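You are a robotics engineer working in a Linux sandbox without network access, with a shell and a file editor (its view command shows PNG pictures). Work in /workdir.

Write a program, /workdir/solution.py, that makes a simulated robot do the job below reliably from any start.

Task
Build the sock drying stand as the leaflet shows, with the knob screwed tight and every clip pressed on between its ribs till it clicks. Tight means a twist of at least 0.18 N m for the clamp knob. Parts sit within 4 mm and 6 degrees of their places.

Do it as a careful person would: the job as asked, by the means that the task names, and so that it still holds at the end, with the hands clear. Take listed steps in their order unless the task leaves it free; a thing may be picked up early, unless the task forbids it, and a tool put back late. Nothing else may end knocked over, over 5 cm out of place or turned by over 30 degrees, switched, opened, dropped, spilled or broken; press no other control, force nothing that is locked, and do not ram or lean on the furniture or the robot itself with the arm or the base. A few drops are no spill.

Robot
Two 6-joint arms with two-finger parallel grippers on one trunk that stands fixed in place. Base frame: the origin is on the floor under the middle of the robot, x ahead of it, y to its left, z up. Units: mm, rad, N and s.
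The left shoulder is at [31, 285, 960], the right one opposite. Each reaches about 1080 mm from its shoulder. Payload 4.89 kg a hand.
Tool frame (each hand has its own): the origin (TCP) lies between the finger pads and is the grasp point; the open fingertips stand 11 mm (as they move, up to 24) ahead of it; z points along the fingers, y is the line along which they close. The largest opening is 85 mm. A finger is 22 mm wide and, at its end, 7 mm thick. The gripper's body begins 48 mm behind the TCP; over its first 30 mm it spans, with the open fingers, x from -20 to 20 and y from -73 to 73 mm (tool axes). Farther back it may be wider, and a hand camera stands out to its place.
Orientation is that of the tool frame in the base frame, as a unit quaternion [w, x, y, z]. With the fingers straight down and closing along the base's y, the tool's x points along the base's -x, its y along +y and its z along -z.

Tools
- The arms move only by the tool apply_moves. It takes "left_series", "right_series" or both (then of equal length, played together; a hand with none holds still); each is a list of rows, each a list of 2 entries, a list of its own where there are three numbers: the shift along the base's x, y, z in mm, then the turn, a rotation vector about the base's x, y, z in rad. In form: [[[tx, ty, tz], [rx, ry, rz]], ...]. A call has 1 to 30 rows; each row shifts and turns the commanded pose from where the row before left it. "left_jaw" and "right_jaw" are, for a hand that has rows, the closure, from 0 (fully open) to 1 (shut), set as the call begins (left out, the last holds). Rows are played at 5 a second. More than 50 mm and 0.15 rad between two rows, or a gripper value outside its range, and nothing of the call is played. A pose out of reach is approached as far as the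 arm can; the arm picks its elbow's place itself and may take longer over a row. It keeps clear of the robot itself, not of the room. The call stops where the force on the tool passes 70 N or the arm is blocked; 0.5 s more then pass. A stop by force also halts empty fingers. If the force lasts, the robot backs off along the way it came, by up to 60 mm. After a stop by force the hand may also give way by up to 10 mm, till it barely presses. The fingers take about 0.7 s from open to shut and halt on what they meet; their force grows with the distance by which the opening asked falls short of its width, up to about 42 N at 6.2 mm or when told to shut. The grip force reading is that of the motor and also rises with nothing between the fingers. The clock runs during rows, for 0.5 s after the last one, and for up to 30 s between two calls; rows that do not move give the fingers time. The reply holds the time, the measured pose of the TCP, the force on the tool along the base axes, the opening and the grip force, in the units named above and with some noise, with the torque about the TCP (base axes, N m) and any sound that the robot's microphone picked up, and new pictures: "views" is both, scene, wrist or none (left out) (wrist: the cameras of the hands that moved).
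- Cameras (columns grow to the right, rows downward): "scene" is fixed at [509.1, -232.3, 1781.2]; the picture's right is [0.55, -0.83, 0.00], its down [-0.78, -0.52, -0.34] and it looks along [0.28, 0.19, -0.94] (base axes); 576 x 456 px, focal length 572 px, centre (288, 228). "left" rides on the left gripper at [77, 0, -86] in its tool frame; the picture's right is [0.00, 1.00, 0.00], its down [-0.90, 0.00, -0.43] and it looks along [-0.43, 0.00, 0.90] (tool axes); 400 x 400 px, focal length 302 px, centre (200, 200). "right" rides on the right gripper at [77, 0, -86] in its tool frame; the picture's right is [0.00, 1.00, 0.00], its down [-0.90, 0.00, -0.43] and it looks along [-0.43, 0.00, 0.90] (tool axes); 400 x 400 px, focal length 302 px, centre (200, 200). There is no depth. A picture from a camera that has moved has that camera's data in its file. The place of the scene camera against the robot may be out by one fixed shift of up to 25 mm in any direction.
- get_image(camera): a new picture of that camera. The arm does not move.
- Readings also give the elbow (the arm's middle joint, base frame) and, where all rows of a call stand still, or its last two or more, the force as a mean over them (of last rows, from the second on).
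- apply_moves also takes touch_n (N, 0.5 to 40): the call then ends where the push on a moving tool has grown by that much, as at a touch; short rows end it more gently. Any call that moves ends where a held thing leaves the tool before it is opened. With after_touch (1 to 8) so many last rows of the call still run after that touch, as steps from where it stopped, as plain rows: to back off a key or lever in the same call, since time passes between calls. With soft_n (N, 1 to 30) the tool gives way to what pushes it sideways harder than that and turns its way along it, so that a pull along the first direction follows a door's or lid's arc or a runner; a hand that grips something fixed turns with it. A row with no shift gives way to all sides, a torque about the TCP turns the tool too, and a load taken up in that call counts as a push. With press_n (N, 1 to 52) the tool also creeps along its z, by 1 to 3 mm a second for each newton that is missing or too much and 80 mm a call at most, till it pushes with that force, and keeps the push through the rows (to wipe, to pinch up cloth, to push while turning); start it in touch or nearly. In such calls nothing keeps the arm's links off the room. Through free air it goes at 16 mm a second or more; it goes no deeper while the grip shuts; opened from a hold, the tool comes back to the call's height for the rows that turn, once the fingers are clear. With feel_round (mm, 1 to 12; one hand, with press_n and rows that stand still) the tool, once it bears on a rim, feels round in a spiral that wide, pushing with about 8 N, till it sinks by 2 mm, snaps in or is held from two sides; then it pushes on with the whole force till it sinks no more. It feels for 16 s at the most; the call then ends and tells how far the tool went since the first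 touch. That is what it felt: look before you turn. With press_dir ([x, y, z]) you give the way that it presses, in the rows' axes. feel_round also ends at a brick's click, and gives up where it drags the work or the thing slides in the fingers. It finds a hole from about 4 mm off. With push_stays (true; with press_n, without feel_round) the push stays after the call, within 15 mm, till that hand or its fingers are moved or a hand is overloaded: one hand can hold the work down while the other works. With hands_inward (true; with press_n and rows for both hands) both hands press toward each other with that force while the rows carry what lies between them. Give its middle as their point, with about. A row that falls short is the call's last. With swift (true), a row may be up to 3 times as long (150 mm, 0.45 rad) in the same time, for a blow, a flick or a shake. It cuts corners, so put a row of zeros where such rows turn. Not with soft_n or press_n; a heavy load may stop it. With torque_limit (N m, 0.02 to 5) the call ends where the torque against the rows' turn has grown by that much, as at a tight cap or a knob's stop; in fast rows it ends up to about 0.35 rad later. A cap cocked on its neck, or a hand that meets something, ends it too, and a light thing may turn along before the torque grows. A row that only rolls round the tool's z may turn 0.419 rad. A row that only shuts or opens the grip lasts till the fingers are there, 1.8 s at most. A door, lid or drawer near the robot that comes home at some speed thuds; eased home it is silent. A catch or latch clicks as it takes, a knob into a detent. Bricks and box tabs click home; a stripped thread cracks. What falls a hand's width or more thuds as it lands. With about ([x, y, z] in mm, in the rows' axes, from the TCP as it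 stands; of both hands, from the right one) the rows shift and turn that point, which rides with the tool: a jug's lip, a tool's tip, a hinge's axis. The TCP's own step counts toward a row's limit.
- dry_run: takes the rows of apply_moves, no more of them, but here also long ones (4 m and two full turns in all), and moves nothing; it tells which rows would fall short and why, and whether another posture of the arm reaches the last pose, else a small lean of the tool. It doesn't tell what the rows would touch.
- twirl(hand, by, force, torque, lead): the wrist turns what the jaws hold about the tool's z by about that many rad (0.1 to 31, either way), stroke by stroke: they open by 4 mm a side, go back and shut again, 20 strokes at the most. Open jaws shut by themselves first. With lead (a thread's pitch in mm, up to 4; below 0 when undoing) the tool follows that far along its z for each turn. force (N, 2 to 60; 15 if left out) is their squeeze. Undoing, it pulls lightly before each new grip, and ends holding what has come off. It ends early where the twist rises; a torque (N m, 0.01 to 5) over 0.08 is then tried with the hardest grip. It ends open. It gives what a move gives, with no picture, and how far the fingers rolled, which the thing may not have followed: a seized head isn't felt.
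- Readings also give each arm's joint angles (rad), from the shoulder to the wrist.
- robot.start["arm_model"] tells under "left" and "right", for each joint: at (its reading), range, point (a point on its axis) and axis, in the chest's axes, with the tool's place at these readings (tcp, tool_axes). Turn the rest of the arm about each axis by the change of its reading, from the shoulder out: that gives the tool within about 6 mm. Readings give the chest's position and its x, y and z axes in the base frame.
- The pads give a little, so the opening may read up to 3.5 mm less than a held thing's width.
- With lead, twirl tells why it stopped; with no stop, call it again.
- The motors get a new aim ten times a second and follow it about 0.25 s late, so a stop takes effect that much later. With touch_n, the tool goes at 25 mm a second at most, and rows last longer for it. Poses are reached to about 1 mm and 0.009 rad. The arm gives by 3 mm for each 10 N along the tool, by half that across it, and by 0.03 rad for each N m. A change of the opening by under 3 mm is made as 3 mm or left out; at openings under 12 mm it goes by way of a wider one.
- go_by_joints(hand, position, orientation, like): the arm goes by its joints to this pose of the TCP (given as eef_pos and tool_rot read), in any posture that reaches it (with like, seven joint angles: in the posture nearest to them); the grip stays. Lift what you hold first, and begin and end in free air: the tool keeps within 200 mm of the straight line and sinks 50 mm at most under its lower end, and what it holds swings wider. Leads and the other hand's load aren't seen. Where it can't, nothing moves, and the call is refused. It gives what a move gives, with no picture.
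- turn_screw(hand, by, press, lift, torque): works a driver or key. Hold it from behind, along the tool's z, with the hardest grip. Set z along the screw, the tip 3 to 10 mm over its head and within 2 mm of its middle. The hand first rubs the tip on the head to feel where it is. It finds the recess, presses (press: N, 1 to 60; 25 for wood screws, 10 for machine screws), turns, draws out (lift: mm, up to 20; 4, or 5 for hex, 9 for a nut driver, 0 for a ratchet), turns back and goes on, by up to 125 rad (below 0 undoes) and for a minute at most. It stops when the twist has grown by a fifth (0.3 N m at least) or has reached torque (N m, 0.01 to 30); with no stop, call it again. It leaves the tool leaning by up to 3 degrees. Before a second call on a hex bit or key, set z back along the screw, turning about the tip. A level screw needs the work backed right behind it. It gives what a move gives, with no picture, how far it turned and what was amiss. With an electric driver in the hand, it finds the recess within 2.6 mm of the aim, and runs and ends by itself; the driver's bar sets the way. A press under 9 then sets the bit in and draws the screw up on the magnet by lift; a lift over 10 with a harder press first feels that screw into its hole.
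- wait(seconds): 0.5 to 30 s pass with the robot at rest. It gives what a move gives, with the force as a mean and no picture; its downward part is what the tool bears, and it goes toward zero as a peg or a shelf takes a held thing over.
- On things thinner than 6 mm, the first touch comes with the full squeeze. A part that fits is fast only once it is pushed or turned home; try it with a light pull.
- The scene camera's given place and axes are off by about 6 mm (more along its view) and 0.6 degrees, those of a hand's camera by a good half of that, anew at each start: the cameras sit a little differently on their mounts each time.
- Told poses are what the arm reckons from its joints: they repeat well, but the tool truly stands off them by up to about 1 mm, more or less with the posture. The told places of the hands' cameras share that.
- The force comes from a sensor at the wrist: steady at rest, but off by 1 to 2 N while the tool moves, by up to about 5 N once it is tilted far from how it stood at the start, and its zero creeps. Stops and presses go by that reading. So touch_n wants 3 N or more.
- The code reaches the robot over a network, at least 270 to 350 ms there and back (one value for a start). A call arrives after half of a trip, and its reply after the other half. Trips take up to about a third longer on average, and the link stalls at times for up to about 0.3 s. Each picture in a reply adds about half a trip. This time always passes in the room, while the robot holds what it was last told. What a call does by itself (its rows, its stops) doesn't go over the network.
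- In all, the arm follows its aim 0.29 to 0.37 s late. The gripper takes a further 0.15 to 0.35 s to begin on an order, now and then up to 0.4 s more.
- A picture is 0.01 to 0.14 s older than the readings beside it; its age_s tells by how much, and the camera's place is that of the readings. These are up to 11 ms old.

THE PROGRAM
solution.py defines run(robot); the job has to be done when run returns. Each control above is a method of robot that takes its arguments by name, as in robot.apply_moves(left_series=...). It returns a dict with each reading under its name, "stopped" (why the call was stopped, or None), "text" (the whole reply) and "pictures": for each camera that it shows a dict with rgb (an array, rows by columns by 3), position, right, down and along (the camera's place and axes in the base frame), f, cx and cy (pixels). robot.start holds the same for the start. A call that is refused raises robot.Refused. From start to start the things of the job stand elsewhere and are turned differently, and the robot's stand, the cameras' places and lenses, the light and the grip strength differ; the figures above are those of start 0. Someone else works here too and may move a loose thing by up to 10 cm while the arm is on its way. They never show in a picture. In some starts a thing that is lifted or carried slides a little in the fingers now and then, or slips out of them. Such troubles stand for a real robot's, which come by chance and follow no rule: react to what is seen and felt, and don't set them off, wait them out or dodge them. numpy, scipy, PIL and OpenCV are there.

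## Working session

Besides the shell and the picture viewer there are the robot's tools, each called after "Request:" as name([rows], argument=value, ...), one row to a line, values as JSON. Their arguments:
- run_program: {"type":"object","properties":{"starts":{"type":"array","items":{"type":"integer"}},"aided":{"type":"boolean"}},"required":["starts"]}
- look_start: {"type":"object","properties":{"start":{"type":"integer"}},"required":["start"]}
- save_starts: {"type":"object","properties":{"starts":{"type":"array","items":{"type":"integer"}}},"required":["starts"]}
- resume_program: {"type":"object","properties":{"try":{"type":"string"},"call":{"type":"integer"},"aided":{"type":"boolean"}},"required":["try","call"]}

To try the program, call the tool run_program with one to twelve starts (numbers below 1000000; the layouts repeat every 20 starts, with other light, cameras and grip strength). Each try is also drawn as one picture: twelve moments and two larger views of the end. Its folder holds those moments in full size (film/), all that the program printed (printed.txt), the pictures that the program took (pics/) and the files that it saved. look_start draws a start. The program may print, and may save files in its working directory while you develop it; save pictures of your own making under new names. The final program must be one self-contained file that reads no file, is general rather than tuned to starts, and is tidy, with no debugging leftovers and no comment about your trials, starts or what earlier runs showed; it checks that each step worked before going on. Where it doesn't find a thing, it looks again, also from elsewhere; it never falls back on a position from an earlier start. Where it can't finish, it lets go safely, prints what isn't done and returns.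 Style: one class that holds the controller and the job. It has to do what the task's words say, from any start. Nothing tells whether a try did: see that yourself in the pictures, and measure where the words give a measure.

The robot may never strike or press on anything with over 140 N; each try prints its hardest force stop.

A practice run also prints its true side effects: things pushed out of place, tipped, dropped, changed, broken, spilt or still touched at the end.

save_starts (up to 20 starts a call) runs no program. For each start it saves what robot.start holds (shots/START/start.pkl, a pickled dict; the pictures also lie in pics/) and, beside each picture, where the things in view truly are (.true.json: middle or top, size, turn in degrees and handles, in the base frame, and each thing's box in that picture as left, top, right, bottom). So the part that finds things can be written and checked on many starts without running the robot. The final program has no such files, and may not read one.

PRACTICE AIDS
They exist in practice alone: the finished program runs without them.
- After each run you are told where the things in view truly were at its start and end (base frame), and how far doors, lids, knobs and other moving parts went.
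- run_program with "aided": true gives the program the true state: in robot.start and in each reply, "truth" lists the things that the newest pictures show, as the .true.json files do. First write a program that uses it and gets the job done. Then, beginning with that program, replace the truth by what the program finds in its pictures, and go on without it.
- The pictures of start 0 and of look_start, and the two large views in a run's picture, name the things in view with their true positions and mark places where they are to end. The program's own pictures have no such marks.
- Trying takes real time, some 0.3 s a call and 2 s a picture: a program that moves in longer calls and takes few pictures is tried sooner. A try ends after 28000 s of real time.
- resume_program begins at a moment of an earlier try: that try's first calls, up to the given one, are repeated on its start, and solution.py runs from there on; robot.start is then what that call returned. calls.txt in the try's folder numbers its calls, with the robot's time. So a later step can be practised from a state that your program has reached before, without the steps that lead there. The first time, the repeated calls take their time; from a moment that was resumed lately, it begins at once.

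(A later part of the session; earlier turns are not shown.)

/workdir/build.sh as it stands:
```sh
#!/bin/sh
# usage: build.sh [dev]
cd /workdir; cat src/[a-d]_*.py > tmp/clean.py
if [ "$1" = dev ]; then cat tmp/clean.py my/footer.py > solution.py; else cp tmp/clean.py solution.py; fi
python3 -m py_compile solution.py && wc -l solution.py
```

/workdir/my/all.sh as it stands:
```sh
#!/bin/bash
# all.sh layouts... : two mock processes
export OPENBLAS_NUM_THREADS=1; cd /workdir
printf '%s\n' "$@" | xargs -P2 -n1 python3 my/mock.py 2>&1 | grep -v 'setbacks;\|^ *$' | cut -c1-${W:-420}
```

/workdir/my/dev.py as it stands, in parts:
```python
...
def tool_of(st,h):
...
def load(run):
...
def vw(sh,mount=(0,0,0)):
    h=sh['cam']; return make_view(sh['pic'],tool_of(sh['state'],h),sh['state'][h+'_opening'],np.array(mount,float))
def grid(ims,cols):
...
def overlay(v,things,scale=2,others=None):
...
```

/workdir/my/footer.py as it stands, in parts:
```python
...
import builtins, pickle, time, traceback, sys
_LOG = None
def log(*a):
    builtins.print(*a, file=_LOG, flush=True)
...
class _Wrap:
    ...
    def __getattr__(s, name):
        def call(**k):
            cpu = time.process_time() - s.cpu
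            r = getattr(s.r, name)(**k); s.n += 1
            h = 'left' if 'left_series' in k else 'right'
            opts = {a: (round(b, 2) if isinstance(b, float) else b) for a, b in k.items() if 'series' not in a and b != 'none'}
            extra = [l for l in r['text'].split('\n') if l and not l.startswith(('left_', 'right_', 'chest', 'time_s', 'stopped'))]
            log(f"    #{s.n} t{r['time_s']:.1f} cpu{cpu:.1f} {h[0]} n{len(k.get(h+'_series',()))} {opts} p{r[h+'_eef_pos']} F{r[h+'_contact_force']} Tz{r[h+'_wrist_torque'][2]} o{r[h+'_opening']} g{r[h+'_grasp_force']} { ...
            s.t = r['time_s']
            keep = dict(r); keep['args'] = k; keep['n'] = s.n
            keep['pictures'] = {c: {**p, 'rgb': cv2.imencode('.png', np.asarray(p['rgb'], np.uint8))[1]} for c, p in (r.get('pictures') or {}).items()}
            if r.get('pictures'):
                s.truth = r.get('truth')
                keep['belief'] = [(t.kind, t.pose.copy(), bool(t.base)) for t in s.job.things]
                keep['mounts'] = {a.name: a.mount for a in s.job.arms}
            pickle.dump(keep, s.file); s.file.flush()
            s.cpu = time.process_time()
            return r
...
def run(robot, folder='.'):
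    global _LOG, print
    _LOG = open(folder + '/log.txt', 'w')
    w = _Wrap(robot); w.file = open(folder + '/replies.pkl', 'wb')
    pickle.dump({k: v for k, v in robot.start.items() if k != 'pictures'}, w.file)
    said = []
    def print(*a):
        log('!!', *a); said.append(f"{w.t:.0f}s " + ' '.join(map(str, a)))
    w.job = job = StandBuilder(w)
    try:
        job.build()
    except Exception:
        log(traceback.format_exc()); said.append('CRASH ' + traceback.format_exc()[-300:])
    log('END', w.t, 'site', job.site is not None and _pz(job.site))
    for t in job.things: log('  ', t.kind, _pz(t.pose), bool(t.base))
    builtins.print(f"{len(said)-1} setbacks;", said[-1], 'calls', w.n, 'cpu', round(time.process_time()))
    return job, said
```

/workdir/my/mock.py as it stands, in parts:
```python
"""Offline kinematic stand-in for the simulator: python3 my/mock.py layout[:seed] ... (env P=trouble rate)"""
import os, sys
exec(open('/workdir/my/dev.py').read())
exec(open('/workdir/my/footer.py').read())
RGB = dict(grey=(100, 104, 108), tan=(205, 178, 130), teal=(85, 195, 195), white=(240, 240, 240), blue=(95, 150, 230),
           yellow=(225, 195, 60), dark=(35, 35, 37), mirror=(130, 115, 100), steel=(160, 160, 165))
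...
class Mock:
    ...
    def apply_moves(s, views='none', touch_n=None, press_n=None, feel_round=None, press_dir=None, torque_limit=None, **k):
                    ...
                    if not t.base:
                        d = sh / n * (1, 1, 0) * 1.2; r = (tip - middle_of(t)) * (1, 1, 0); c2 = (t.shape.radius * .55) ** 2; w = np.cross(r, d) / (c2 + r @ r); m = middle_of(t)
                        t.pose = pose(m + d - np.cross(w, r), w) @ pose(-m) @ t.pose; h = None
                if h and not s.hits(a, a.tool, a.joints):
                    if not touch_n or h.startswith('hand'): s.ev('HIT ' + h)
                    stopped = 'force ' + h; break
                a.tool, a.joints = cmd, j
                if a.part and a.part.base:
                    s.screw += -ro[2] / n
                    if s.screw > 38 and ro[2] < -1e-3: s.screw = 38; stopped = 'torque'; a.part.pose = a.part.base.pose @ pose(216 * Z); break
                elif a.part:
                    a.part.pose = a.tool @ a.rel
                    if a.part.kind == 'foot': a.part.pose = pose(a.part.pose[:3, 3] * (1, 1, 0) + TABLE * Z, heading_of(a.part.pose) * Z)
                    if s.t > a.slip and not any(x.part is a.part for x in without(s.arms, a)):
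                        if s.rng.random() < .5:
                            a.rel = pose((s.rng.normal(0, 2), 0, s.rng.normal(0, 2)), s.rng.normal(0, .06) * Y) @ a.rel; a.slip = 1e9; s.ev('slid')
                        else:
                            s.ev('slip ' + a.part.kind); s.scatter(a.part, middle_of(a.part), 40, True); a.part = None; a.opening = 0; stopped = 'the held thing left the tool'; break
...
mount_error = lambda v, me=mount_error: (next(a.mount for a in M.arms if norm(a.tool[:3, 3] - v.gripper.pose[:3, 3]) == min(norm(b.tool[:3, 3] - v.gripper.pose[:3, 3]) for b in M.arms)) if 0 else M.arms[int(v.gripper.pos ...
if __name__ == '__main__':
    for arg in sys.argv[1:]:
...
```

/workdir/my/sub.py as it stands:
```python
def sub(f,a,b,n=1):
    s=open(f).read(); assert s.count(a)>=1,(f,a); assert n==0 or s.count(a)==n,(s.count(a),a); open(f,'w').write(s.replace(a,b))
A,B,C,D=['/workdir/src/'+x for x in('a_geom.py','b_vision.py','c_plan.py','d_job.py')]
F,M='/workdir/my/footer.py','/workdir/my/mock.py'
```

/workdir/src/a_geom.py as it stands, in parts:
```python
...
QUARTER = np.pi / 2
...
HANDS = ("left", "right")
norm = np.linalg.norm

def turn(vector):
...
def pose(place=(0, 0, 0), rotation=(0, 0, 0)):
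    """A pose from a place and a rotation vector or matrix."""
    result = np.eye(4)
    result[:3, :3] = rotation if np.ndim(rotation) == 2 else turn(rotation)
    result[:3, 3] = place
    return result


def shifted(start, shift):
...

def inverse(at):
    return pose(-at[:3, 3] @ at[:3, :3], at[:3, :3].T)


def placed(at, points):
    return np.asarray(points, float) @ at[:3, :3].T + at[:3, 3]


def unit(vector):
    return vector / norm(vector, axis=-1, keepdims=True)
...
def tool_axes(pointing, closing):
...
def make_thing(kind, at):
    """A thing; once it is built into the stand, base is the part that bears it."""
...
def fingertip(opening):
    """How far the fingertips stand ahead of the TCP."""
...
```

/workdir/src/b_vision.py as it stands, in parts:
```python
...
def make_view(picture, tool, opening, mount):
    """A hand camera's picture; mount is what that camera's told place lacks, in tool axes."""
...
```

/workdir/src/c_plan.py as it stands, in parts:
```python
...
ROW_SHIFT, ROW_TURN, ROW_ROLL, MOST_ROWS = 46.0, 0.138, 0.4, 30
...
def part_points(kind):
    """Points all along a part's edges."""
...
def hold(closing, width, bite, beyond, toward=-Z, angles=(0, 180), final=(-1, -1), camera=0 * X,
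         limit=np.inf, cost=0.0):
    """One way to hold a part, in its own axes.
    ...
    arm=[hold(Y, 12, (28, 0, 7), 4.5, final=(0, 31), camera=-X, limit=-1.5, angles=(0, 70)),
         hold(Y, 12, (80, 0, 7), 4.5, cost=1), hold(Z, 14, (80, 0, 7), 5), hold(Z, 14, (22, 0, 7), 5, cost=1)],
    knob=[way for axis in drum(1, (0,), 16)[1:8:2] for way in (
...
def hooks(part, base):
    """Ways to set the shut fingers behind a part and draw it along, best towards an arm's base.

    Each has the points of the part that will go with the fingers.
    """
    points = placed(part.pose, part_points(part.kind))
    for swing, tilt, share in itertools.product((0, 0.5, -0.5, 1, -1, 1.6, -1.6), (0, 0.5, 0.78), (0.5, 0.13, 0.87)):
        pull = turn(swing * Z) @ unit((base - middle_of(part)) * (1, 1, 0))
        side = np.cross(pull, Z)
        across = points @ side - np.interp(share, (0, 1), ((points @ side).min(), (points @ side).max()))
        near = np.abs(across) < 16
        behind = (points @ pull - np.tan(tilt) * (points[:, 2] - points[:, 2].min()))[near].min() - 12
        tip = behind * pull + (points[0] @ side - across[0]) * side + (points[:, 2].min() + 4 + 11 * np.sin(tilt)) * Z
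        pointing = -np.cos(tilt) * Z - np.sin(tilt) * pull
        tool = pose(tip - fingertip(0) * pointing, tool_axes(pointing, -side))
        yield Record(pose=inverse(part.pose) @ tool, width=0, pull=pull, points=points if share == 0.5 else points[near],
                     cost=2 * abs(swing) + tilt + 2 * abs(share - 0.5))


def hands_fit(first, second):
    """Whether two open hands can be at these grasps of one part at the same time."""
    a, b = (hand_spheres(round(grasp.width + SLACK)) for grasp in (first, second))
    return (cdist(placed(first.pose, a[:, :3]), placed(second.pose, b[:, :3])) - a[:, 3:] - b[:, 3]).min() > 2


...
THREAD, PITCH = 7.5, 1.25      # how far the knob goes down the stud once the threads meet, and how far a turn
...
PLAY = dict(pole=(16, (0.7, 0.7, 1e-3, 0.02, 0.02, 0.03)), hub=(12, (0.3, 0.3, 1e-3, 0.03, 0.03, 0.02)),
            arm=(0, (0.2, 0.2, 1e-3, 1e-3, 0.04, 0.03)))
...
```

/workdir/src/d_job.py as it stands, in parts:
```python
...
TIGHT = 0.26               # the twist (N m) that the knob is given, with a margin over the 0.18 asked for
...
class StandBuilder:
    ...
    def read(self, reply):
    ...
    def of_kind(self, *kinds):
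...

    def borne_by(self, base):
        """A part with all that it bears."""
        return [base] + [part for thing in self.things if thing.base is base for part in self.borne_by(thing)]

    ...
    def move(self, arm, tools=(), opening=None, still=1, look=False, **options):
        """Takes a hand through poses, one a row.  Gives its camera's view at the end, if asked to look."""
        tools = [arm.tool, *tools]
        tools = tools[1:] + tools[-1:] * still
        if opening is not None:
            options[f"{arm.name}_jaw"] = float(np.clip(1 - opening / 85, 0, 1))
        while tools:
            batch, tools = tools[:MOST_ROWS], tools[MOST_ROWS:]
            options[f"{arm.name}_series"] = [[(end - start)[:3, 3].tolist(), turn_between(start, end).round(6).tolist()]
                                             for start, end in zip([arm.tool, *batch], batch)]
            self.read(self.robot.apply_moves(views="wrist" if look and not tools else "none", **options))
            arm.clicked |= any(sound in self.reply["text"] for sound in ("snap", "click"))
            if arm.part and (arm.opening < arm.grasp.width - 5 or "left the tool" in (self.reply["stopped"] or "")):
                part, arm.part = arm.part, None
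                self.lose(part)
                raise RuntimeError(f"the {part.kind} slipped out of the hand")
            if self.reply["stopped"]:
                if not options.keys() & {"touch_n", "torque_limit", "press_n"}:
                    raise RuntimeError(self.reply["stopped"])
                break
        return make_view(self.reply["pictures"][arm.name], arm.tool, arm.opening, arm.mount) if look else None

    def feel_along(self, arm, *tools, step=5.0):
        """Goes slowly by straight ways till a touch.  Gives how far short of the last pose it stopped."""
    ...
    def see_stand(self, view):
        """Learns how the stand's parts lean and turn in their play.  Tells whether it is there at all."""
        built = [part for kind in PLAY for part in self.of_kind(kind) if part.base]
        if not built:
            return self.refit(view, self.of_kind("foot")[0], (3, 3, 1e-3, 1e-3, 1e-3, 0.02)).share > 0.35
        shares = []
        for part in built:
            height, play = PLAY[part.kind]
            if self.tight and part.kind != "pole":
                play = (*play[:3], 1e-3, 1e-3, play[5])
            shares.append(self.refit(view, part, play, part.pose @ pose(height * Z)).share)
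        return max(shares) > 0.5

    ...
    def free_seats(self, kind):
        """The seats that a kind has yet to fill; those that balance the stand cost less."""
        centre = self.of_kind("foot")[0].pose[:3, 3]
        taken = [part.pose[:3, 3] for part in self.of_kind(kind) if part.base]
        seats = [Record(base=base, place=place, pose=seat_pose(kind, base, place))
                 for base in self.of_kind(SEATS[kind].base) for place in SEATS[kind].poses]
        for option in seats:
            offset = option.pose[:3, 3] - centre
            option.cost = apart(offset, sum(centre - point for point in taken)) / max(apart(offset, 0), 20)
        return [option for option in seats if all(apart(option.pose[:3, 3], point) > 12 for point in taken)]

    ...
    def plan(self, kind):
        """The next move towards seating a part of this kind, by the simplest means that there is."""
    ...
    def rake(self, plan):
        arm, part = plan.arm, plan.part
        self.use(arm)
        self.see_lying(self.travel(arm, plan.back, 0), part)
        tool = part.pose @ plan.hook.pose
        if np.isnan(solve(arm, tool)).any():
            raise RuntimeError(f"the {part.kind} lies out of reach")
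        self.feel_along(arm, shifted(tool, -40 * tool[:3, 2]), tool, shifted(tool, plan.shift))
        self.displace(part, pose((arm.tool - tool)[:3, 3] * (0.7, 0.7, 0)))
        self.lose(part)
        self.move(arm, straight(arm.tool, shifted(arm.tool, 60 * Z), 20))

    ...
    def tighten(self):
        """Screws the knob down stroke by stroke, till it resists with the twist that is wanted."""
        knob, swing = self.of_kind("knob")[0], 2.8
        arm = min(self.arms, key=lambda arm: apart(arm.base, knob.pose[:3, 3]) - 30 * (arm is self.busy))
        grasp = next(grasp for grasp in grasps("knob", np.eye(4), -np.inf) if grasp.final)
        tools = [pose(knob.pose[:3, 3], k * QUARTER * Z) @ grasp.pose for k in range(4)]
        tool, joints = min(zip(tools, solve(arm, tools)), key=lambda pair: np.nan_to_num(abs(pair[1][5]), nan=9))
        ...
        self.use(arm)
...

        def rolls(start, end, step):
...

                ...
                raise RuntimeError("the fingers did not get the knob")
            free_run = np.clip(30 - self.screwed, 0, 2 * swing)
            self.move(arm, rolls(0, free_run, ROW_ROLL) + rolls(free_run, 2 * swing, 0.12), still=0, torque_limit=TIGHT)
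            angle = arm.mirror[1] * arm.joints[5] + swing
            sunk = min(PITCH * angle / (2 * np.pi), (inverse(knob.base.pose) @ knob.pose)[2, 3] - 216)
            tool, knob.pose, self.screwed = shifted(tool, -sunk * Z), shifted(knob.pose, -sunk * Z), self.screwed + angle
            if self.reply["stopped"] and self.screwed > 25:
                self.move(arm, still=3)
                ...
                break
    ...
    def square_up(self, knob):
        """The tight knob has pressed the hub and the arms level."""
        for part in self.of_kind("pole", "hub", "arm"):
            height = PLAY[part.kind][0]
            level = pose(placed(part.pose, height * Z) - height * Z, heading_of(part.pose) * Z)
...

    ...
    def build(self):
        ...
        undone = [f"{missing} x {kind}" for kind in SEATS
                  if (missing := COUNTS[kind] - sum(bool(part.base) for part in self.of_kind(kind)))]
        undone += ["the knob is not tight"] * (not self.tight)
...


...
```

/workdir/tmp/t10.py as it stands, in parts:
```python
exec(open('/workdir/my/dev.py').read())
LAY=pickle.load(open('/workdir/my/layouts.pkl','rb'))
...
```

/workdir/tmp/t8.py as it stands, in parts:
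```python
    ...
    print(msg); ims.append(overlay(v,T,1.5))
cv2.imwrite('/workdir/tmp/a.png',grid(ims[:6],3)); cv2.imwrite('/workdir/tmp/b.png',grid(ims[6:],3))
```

```bash
cd /workdir && python3 - <<'EOF'
exec(open('my/sub.py').read())
sub(C,"hold(Z, 14, (22, 0, 7), 5, cost=1)]","hold(Z, 14, (22, 0, 7), 5, cost=1),\n         hold(X, 8, (0, 0, -8), 4, toward=Z, angles=(40, 50), cost=3)]")
s=open(C).read()
a=s.index("        behind = (points @ pull"); b=s.index("def hands_fit")
s=s[:a]+'''        behind = (points @ pull - np.tan(tilt) * np.maximum(points[:, 2] - low, 0))[near].min() - 3.5 - 11 * np.cos(tilt)
        tip = behind * pull + (points[0] @ side - across[0]) * side + (low + 11 * np.sin(tilt)) * Z
        pointing = -np.cos(tilt) * Z - np.sin(tilt) * pull
        for closing in (side, -side):
            tool = pose(tip - fingertip(0) * pointing, tool_axes(pointing, closing))
            yield Record(pose=inverse(part.pose) @ tool, pull=pull, points=points if share == 0.5 else points[near],
                         cost=2 * abs(swing) + tilt + 2 * abs(share - 0.5))


'''+s[b:]
open(C,'w').write(s)
sub(C,"""    points = placed(part.pose, part_points(part.kind))
    for swing""","""    points = placed(part.pose, part_points(part.kind))
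    low = points[:, 2].min() + 6.5
    for swing""")
sub(D,"""        self.feel_along(arm, shifted(tool, -40 * tool[:3, 2]), tool, shifted(tool, plan.shift))
""","""        self.feel_along(arm, shifted(tool, 40 * unit(Z - tool[:3, 2])), tool)
        self.feel_along(arm, shifted(arm.tool, plan.shift))
""")
sub(D,"""        tools = [pose(knob.pose[:3, 3], k * QUARTER * Z) @ grasp.pose for k in range(4)]""","""        tools = [pose(knob.pose[:3, 3] + 4.5 * Z, k * QUARTER * Z) @ grasp.pose for k in range(4)]""")
sub(D,"""            free_run = np.clip(30 - self.screwed, 0, 2 * swing)
            self.move(arm, rolls(0, free_run, ROW_ROLL) + rolls(free_run, 2 * swing, 0.12), still=0, torque_limit=TIGHT)
            angle = arm.mirror[1] * arm.joints[5] + swing
            sunk = min(PITCH * angle / (2 * np.pi), (inverse(knob.base.pose) @ knob.pose)[2, 3] - 216)
            tool, knob.pose, self.screwed = shifted(tool, -sunk * Z), shifted(knob.pose, -sunk * Z), self.screwed + angle
""","""            sink = -Z * min(PITCH * swing / np.pi, (inverse(knob.base.pose) @ knob.pose)[2, 3] - 216)
            tool, knob.pose, free_run = shifted(tool, sink), shifted(knob.pose, sink), np.clip(30 - self.screwed, 0, 2 * swing)
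            self.move(arm, [tool] + rolls(0, free_run, ROW_ROLL) + rolls(free_run, 2 * swing, 0.12), still=0, torque_limit=TIGHT)
            angle = arm.mirror[1] * arm.joints[5] + swing
            self.screwed += angle
""")
sub(M,"                    s.screw += -ro[2] / n\n","                    s.screw += -ro[2] / n; a.part.pose = a.part.base.pose @ pose((223.5 - s.screw * .197) * Z, -s.screw * Z)\n")
EOF
my/all.sh 0 1 2 3 4 5 6 7 9 12 14 17
```

```text
== 0: built 10/15 screw 38 sim 720s wall 27s  
      519s the blue did not stay in its seat. 577s the blue is nowhere to be seen. 648s the blue is nowhere to be seen. 716s the blue is nowhere to be seen.
== 1: built 11/15 screw 38 sim 749s wall 29s  
      532s the blue did not stay in its seat. 593s the blue is nowhere to be seen. 672s the blue is nowhere to be seen. 746s the blue is nowhere to be seen.
== 2: built 11/15 screw 38 sim 736s wall 28s  
      541s the blue did not stay in its seat. 607s the blue is nowhere to be seen. 669s the blue is nowhere to be seen. 734s the blue is nowhere to be seen.
== 3: built 13/15 screw 38 sim 735s wall 31s  
      516s the yellow did not stay in its seat. 573s the yellow is nowhere to be seen. 652s the yellow is nowhere to be seen. 731s the yellow is nowhere to be seen.
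== 4: built 12/15 screw 38 sim 812s wall 31s  
      603s the yellow did not stay in its seat. 676s the yellow is nowhere to be seen. 741s the yellow is nowhere to be seen. 809s the yellow is nowhere to be seen.
== 5: built 12/15 screw 38 sim 751s wall 30s  
      531s the yellow did not stay in its seat. 595s the yellow is nowhere to be seen. 666s the yellow is nowhere to be seen. 748s the yellow is nowhere to be seen.
== 6: built 11/15 screw 38 sim 711s wall 29s  
      512s the blue did not stay in its seat. 573s the blue is nowhere to be seen. 640s the blue is nowhere to be seen. 708s the blue is nowhere to be seen.
== 7: built 11/15 screw 38 sim 798s wall 34s  
      479s the blue did not stay in its seat. 497s the blue is not where it was. 584s the blue is nowhere to be seen. 614s no hand can get at the blue. 614s there is no free way for the hand. 701s the blue is nowhere to be seen. 795s the blue is nowhere to be seen.
== 9: built 12/15 screw 38 sim 821s wall 32s  
      620s the yellow did not stay in its seat. 677s the yellow is nowhere to be seen. 753s the yellow is nowhere to be seen. 816s the yellow is nowhere to be seen.
== 12: built 11/15 screw 38 sim 815s wall 32s  
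      583s the blue did not stay in its seat. 654s the blue is nowhere to be seen. 740s the blue is nowhere to be seen. 812s the blue is nowhere to be seen.
== 14: built 10/15 screw 38 sim 706s wall 27s  
      494s the blue did not stay in its seat. 556s the blue is nowhere to be seen. 636s the blue is nowhere to be seen. 702s the blue is nowhere to be seen.
== 17: built 11/15 screw 38 sim 845s wall 36s  
      580s the blue did not stay in its seat. 658s the blue is nowhere to be seen. 753s the blue is nowhere to be seen. 840s the blue is nowhere to be seen.
```

```bash
cd /workdir && grep -B16 'did not stay' tmp/m2_0/log.txt | cut -c1-200; grep -B2 'did not stay' tmp/m{0,1,3,4,5}_0/log.txt | cut -c1-200; cat > my/show.py <<'EOF'
"""show.py folder n1 n2 ... : pictures of calls with the belief of the NEXT picture-less overlay"""
exec(open('/workdir/my/dev.py').read())
def replies(d):
    f=open(d+'/replies.pkl','rb'); out=[]
    try:
        while 1: out.append(pickle.load(f))
    except (EOFError,pickle.UnpicklingError): pass
    return out
def view_of(r):
    h,p=next(iter(r['pictures'].items())); p=dict(p); p['rgb']=cv2.imdecode(p['rgb'],1)
    return make_view(p,tool_of(r,h),r[h+'_opening'],r['mounts'][h])
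def belief(r): return [make_thing(k,a) for k,a,b in r['belief']]
if __name__=='__main__' and len(sys.argv)>1:
    ims=[]; ov=True; sc=1.3
    for a in sys.argv[1:]:
        if a=='-n': ov=False
        elif a.startswith('x'): sc=float(a[1:])
        elif not a.isdigit():
            d=a if '/' in a else sorted(glob.glob(f'/workdir/runs/*_start{a[1:]}'))[-1]; R={r['n']:r for r in replies(d)[1:]}
        else:
            r=R[int(a)]; v=view_of(r); im=overlay(v,belief(r) if ov else [],sc); cv2.putText(im,d.split('/')[-1][-8:]+' #'+a,(4,14),0,.5,(0,255,0),1); ims.append(im)
    cv2.imwrite('/workdir/tmp/a.png',grid(ims,min(len(ims),max(1,int(1650/(400*sc))))))
EOF
```

```text
  refit arm@[710.0, -20.0, 954.0] -> fit(n73 s0.00 w0.02) err[0.3, -0.7, -0.2] yaw-103/-103 tilt3/0
  refit arm@[734.0, -4.0, 954.0] -> fit(n59 s0.98 w0.98) err[-0.1, 0.1, 0.1] yaw-13/-13 tilt2/0
  refit arm@[720.0, 20.0, 954.0] -> fit(n64 s0.14 w0.02) err[0.3, 0.5, 0.2] yaw76/77 tilt2/0
    #177 t531.2 cpu0.3 r n3 {} p[769.0, -12.8, 1039.5] F[0, 0, 0] Tz0.0 o20.5 g0  
    #178 t535.7 cpu0.0 r n18 {'touch_n': 4.5} p[769.0, -12.8, 977.6] F[0, 0, 0] Tz0.0 o20.5 g0  
    #179 t538.1 cpu0.0 r n3 {'press_n': 13, 'press_dir': [0, 0, -1]} p[769.1, -12.9, 982.6] F[0, 0, 0] Tz0.0 o20.5 g0  heard: snap
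  push_home blue@[785.0, -17.0, 920.0] -> True err[-0.2, 0.4, -68.9] yaw-13/-14 tilt0/0
    #180 t539.6 cpu0.0 r n1 {'right_jaw': 0.54} p[769.1, -12.9, 982.6] F[0, 0, 0] Tz0.0 o39.0 g0  
    #181 t541.5 cpu0.0 r n5 {'views': 'wrist'} p[745.7, -7.3, 1024.2] F[0, 0, 0] Tz0.0 o39.0 g0  
  refit pole@[715.0, 1.0, 752.0] -> fit(n569 s0.83 w0.78) err[-0.3, 0.2, 0.0] yaw-13/-13 tilt0/0
  refit hub@[715.0, 0.0, 930.0] -> fit(n443 s0.81 w0.68) err[0.4, -0.0, 0.0] yaw-13/-13 tilt2/0
  refit arm@[696.0, 5.0, 954.0] -> fit(n16 s0.00 w0.06) err[0.0, 0.1, 0.0] yaw167/167 tilt3/0
  refit arm@[711.0, -20.0, 954.0] -> fit(n153 s0.00 w0.01) err[0.7, -0.8, -0.2] yaw-103/-103 tilt4/0
  refit arm@[735.0, -5.0, 954.0] -> fit(n89 s0.51 w0.04) err[0.3, -0.1, 0.0] yaw-13/-13 tilt3/0
  refit arm@[720.0, 20.0, 954.0] -> fit(n131 s0.24 w0.01) err[0.7, 0.3, 0.2] yaw77/77 tilt3/0
  shows_seated blue@[785.0, -17.0, 920.0] -> False err[0.3, -0.1, 0.0] yaw-13/-13 tilt3/0
!! Setback: the blue did not stay in its seat.
tmp/m0_0/log.txt-  refit arm@[707.0, -55.0, 954.0] -> fit(n210 s0.99 w0.98) err[-0.3, 0.2, -0.0] yaw166/166 tilt1/0
tmp/m0_0/log.txt-  shows_seated blue@[709.0, -130.0, 920.0] -> False err[-0.8, 0.1, 0.0] yaw76/76 tilt1/0
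tmp/m0_0/log.txt:!! Setback: the blue did not stay in its seat.
--
tmp/m1_0/log.txt-  refit arm@[695.0, -40.0, 954.0] -> fit(n153 s0.65 w0.04) err[-0.5, 0.3, -0.4] yaw167/167 tilt0/0
tmp/m1_0/log.txt-  shows_seated blue@[731.0, 25.0, 920.0] -> False err[-0.1, 0.4, 0.0] yaw77/77 tilt0/0
tmp/m1_0/log.txt:!! Setback: the blue did not stay in its seat.
--
tmp/m3_0/log.txt-  refit arm@[773.0, -5.0, 954.0] -> fit(n0 s0.00 w0.00) err[-2.0, -0.8, -0.1] yaw-13/-13 tilt5/0
tmp/m3_0/log.txt-  shows_seated yellow@[782.0, 125.0, 920.0] -> False err[-2.7, -0.1, 0.4] yaw77/77 tilt4/0
tmp/m3_0/log.txt:!! Setback: the yellow did not stay in its seat.
--
tmp/m4_0/log.txt-  refit arm@[733.0, -48.0, 954.0] -> fit(n0 s0.00 w0.00) err[-1.6, 0.6, 0.0] yaw-11/-11 tilt0/0
tmp/m4_0/log.txt-  shows_seated yellow@[588.0, -19.0, 920.0] -> False err[-1.7, 0.5, 0.1] yaw169/169 tilt0/0
tmp/m4_0/log.txt:!! Setback: the yellow did not stay in its seat.
--
tmp/m5_0/log.txt-  refit arm@[736.0, -48.0, 954.0] -> fit(n21 s0.00 w0.05) err[1.5, 2.8, 0.1] yaw-12/-13 tilt5/0
tmp/m5_0/log.txt-  shows_seated yellow@[686.0, -169.0, 921.0] -> False err[0.5, 0.9, 0.4] yaw77/77 tilt7/0
tmp/m5_0/log.txt:!! Setback: the yellow did not stay in its seat.
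```

```bash
cd /workdir && python3 - <<'EOF'
exec(open('my/sub.py').read())
sub(A,"""    result[:3, :3] = rotation if np.ndim(rotation) == 2 else turn(rotation)
""","""    result[:3, :3] = rotation if np.ndim(rotation) == 2 else turn(rotation)
""")
sub(A,"""def inverse(at):
    return pose(-at[:3, 3] @ at[:3, :3], at[:3, :3].T)
""","")
sub(A,"norm = np.linalg.norm","norm, inverse = np.linalg.norm, np.linalg.inv")
sub(A,"""
\n\n
def placed""","""

def placed""") if 0 else None
sub(D,"""        for part in self.of_kind("pole", "hub", "arm"):
            height = PLAY""","""        for part in self.built(*PLAY):
            height = PLAY""")
sub(D,"""    def borne_by(""","""    def built(self, *kinds):
        return [thing for kind in kinds for thing in self.of_kind(kind) if thing.base]

    def borne_by(""")
sub(D,"built = [part for kind in PLAY for part in self.of_kind(kind) if part.base]","built = self.built(*PLAY)")
sub(D,"[part.pose[:3, 3] for part in self.of_kind(kind) if part.base]","[part.pose[:3, 3] for part in self.built(kind)]")
sub(D,"sum(bool(part.base) for part in self.of_kind(kind))","len(self.built(kind))")
import re
s=open(A).read(); open(A,'w').write(re.sub(r'\n{4,}','\n\n\n',s))
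EOF
my/all.sh 0 1 2 3 4 5 6 7 9 12 14 17
```

```text
== 1: built 15/15 screw 38 sim 641s wall 28s  
== 0: built 15/15 screw 38 sim 703s wall 30s  
== 3: built 15/15 screw 38 sim 600s wall 26s  
== 2: built 15/15 screw 38 sim 682s wall 28s  
== 5: built 15/15 screw 38 sim 616s wall 25s  
== 4: built 15/15 screw 38 sim 742s wall 30s  
== 6: built 15/15 screw 38 sim 650s wall 28s  
== 7: built 15/15 screw 38 sim 642s wall 27s  
== 9: built 15/15 screw 38 sim 771s wall 33s  
== 12: built 15/15 screw 38 sim 745s wall 32s  
== 14: built 15/15 screw 38 sim 673s wall 28s  
== 17: built 15/15 screw 38 sim 838s wall 39s 721s HIT hand-yellow; 730s HIT hand-yellow 
      722s something lies where the yellow was to go. 731s something lies where the yellow was to go.
```

```bash
cd /workdir && python3 - <<'EOF'
exec(open('my/sub.py').read())
sub(F,"            cpu = time.process_time() - s.cpu\n","            cpu = time.process_time() - s.cpu\n            if s.t > TMAX or os.path.exists('/workdir/STOP'): raise TimeoutError('dev stop')\n")
sub(F,"_LOG = None\n","import os\n_LOG = None\nTMAX = 1500\n")
EOF
./build.sh dev
```

```text
1791 solution.py
```

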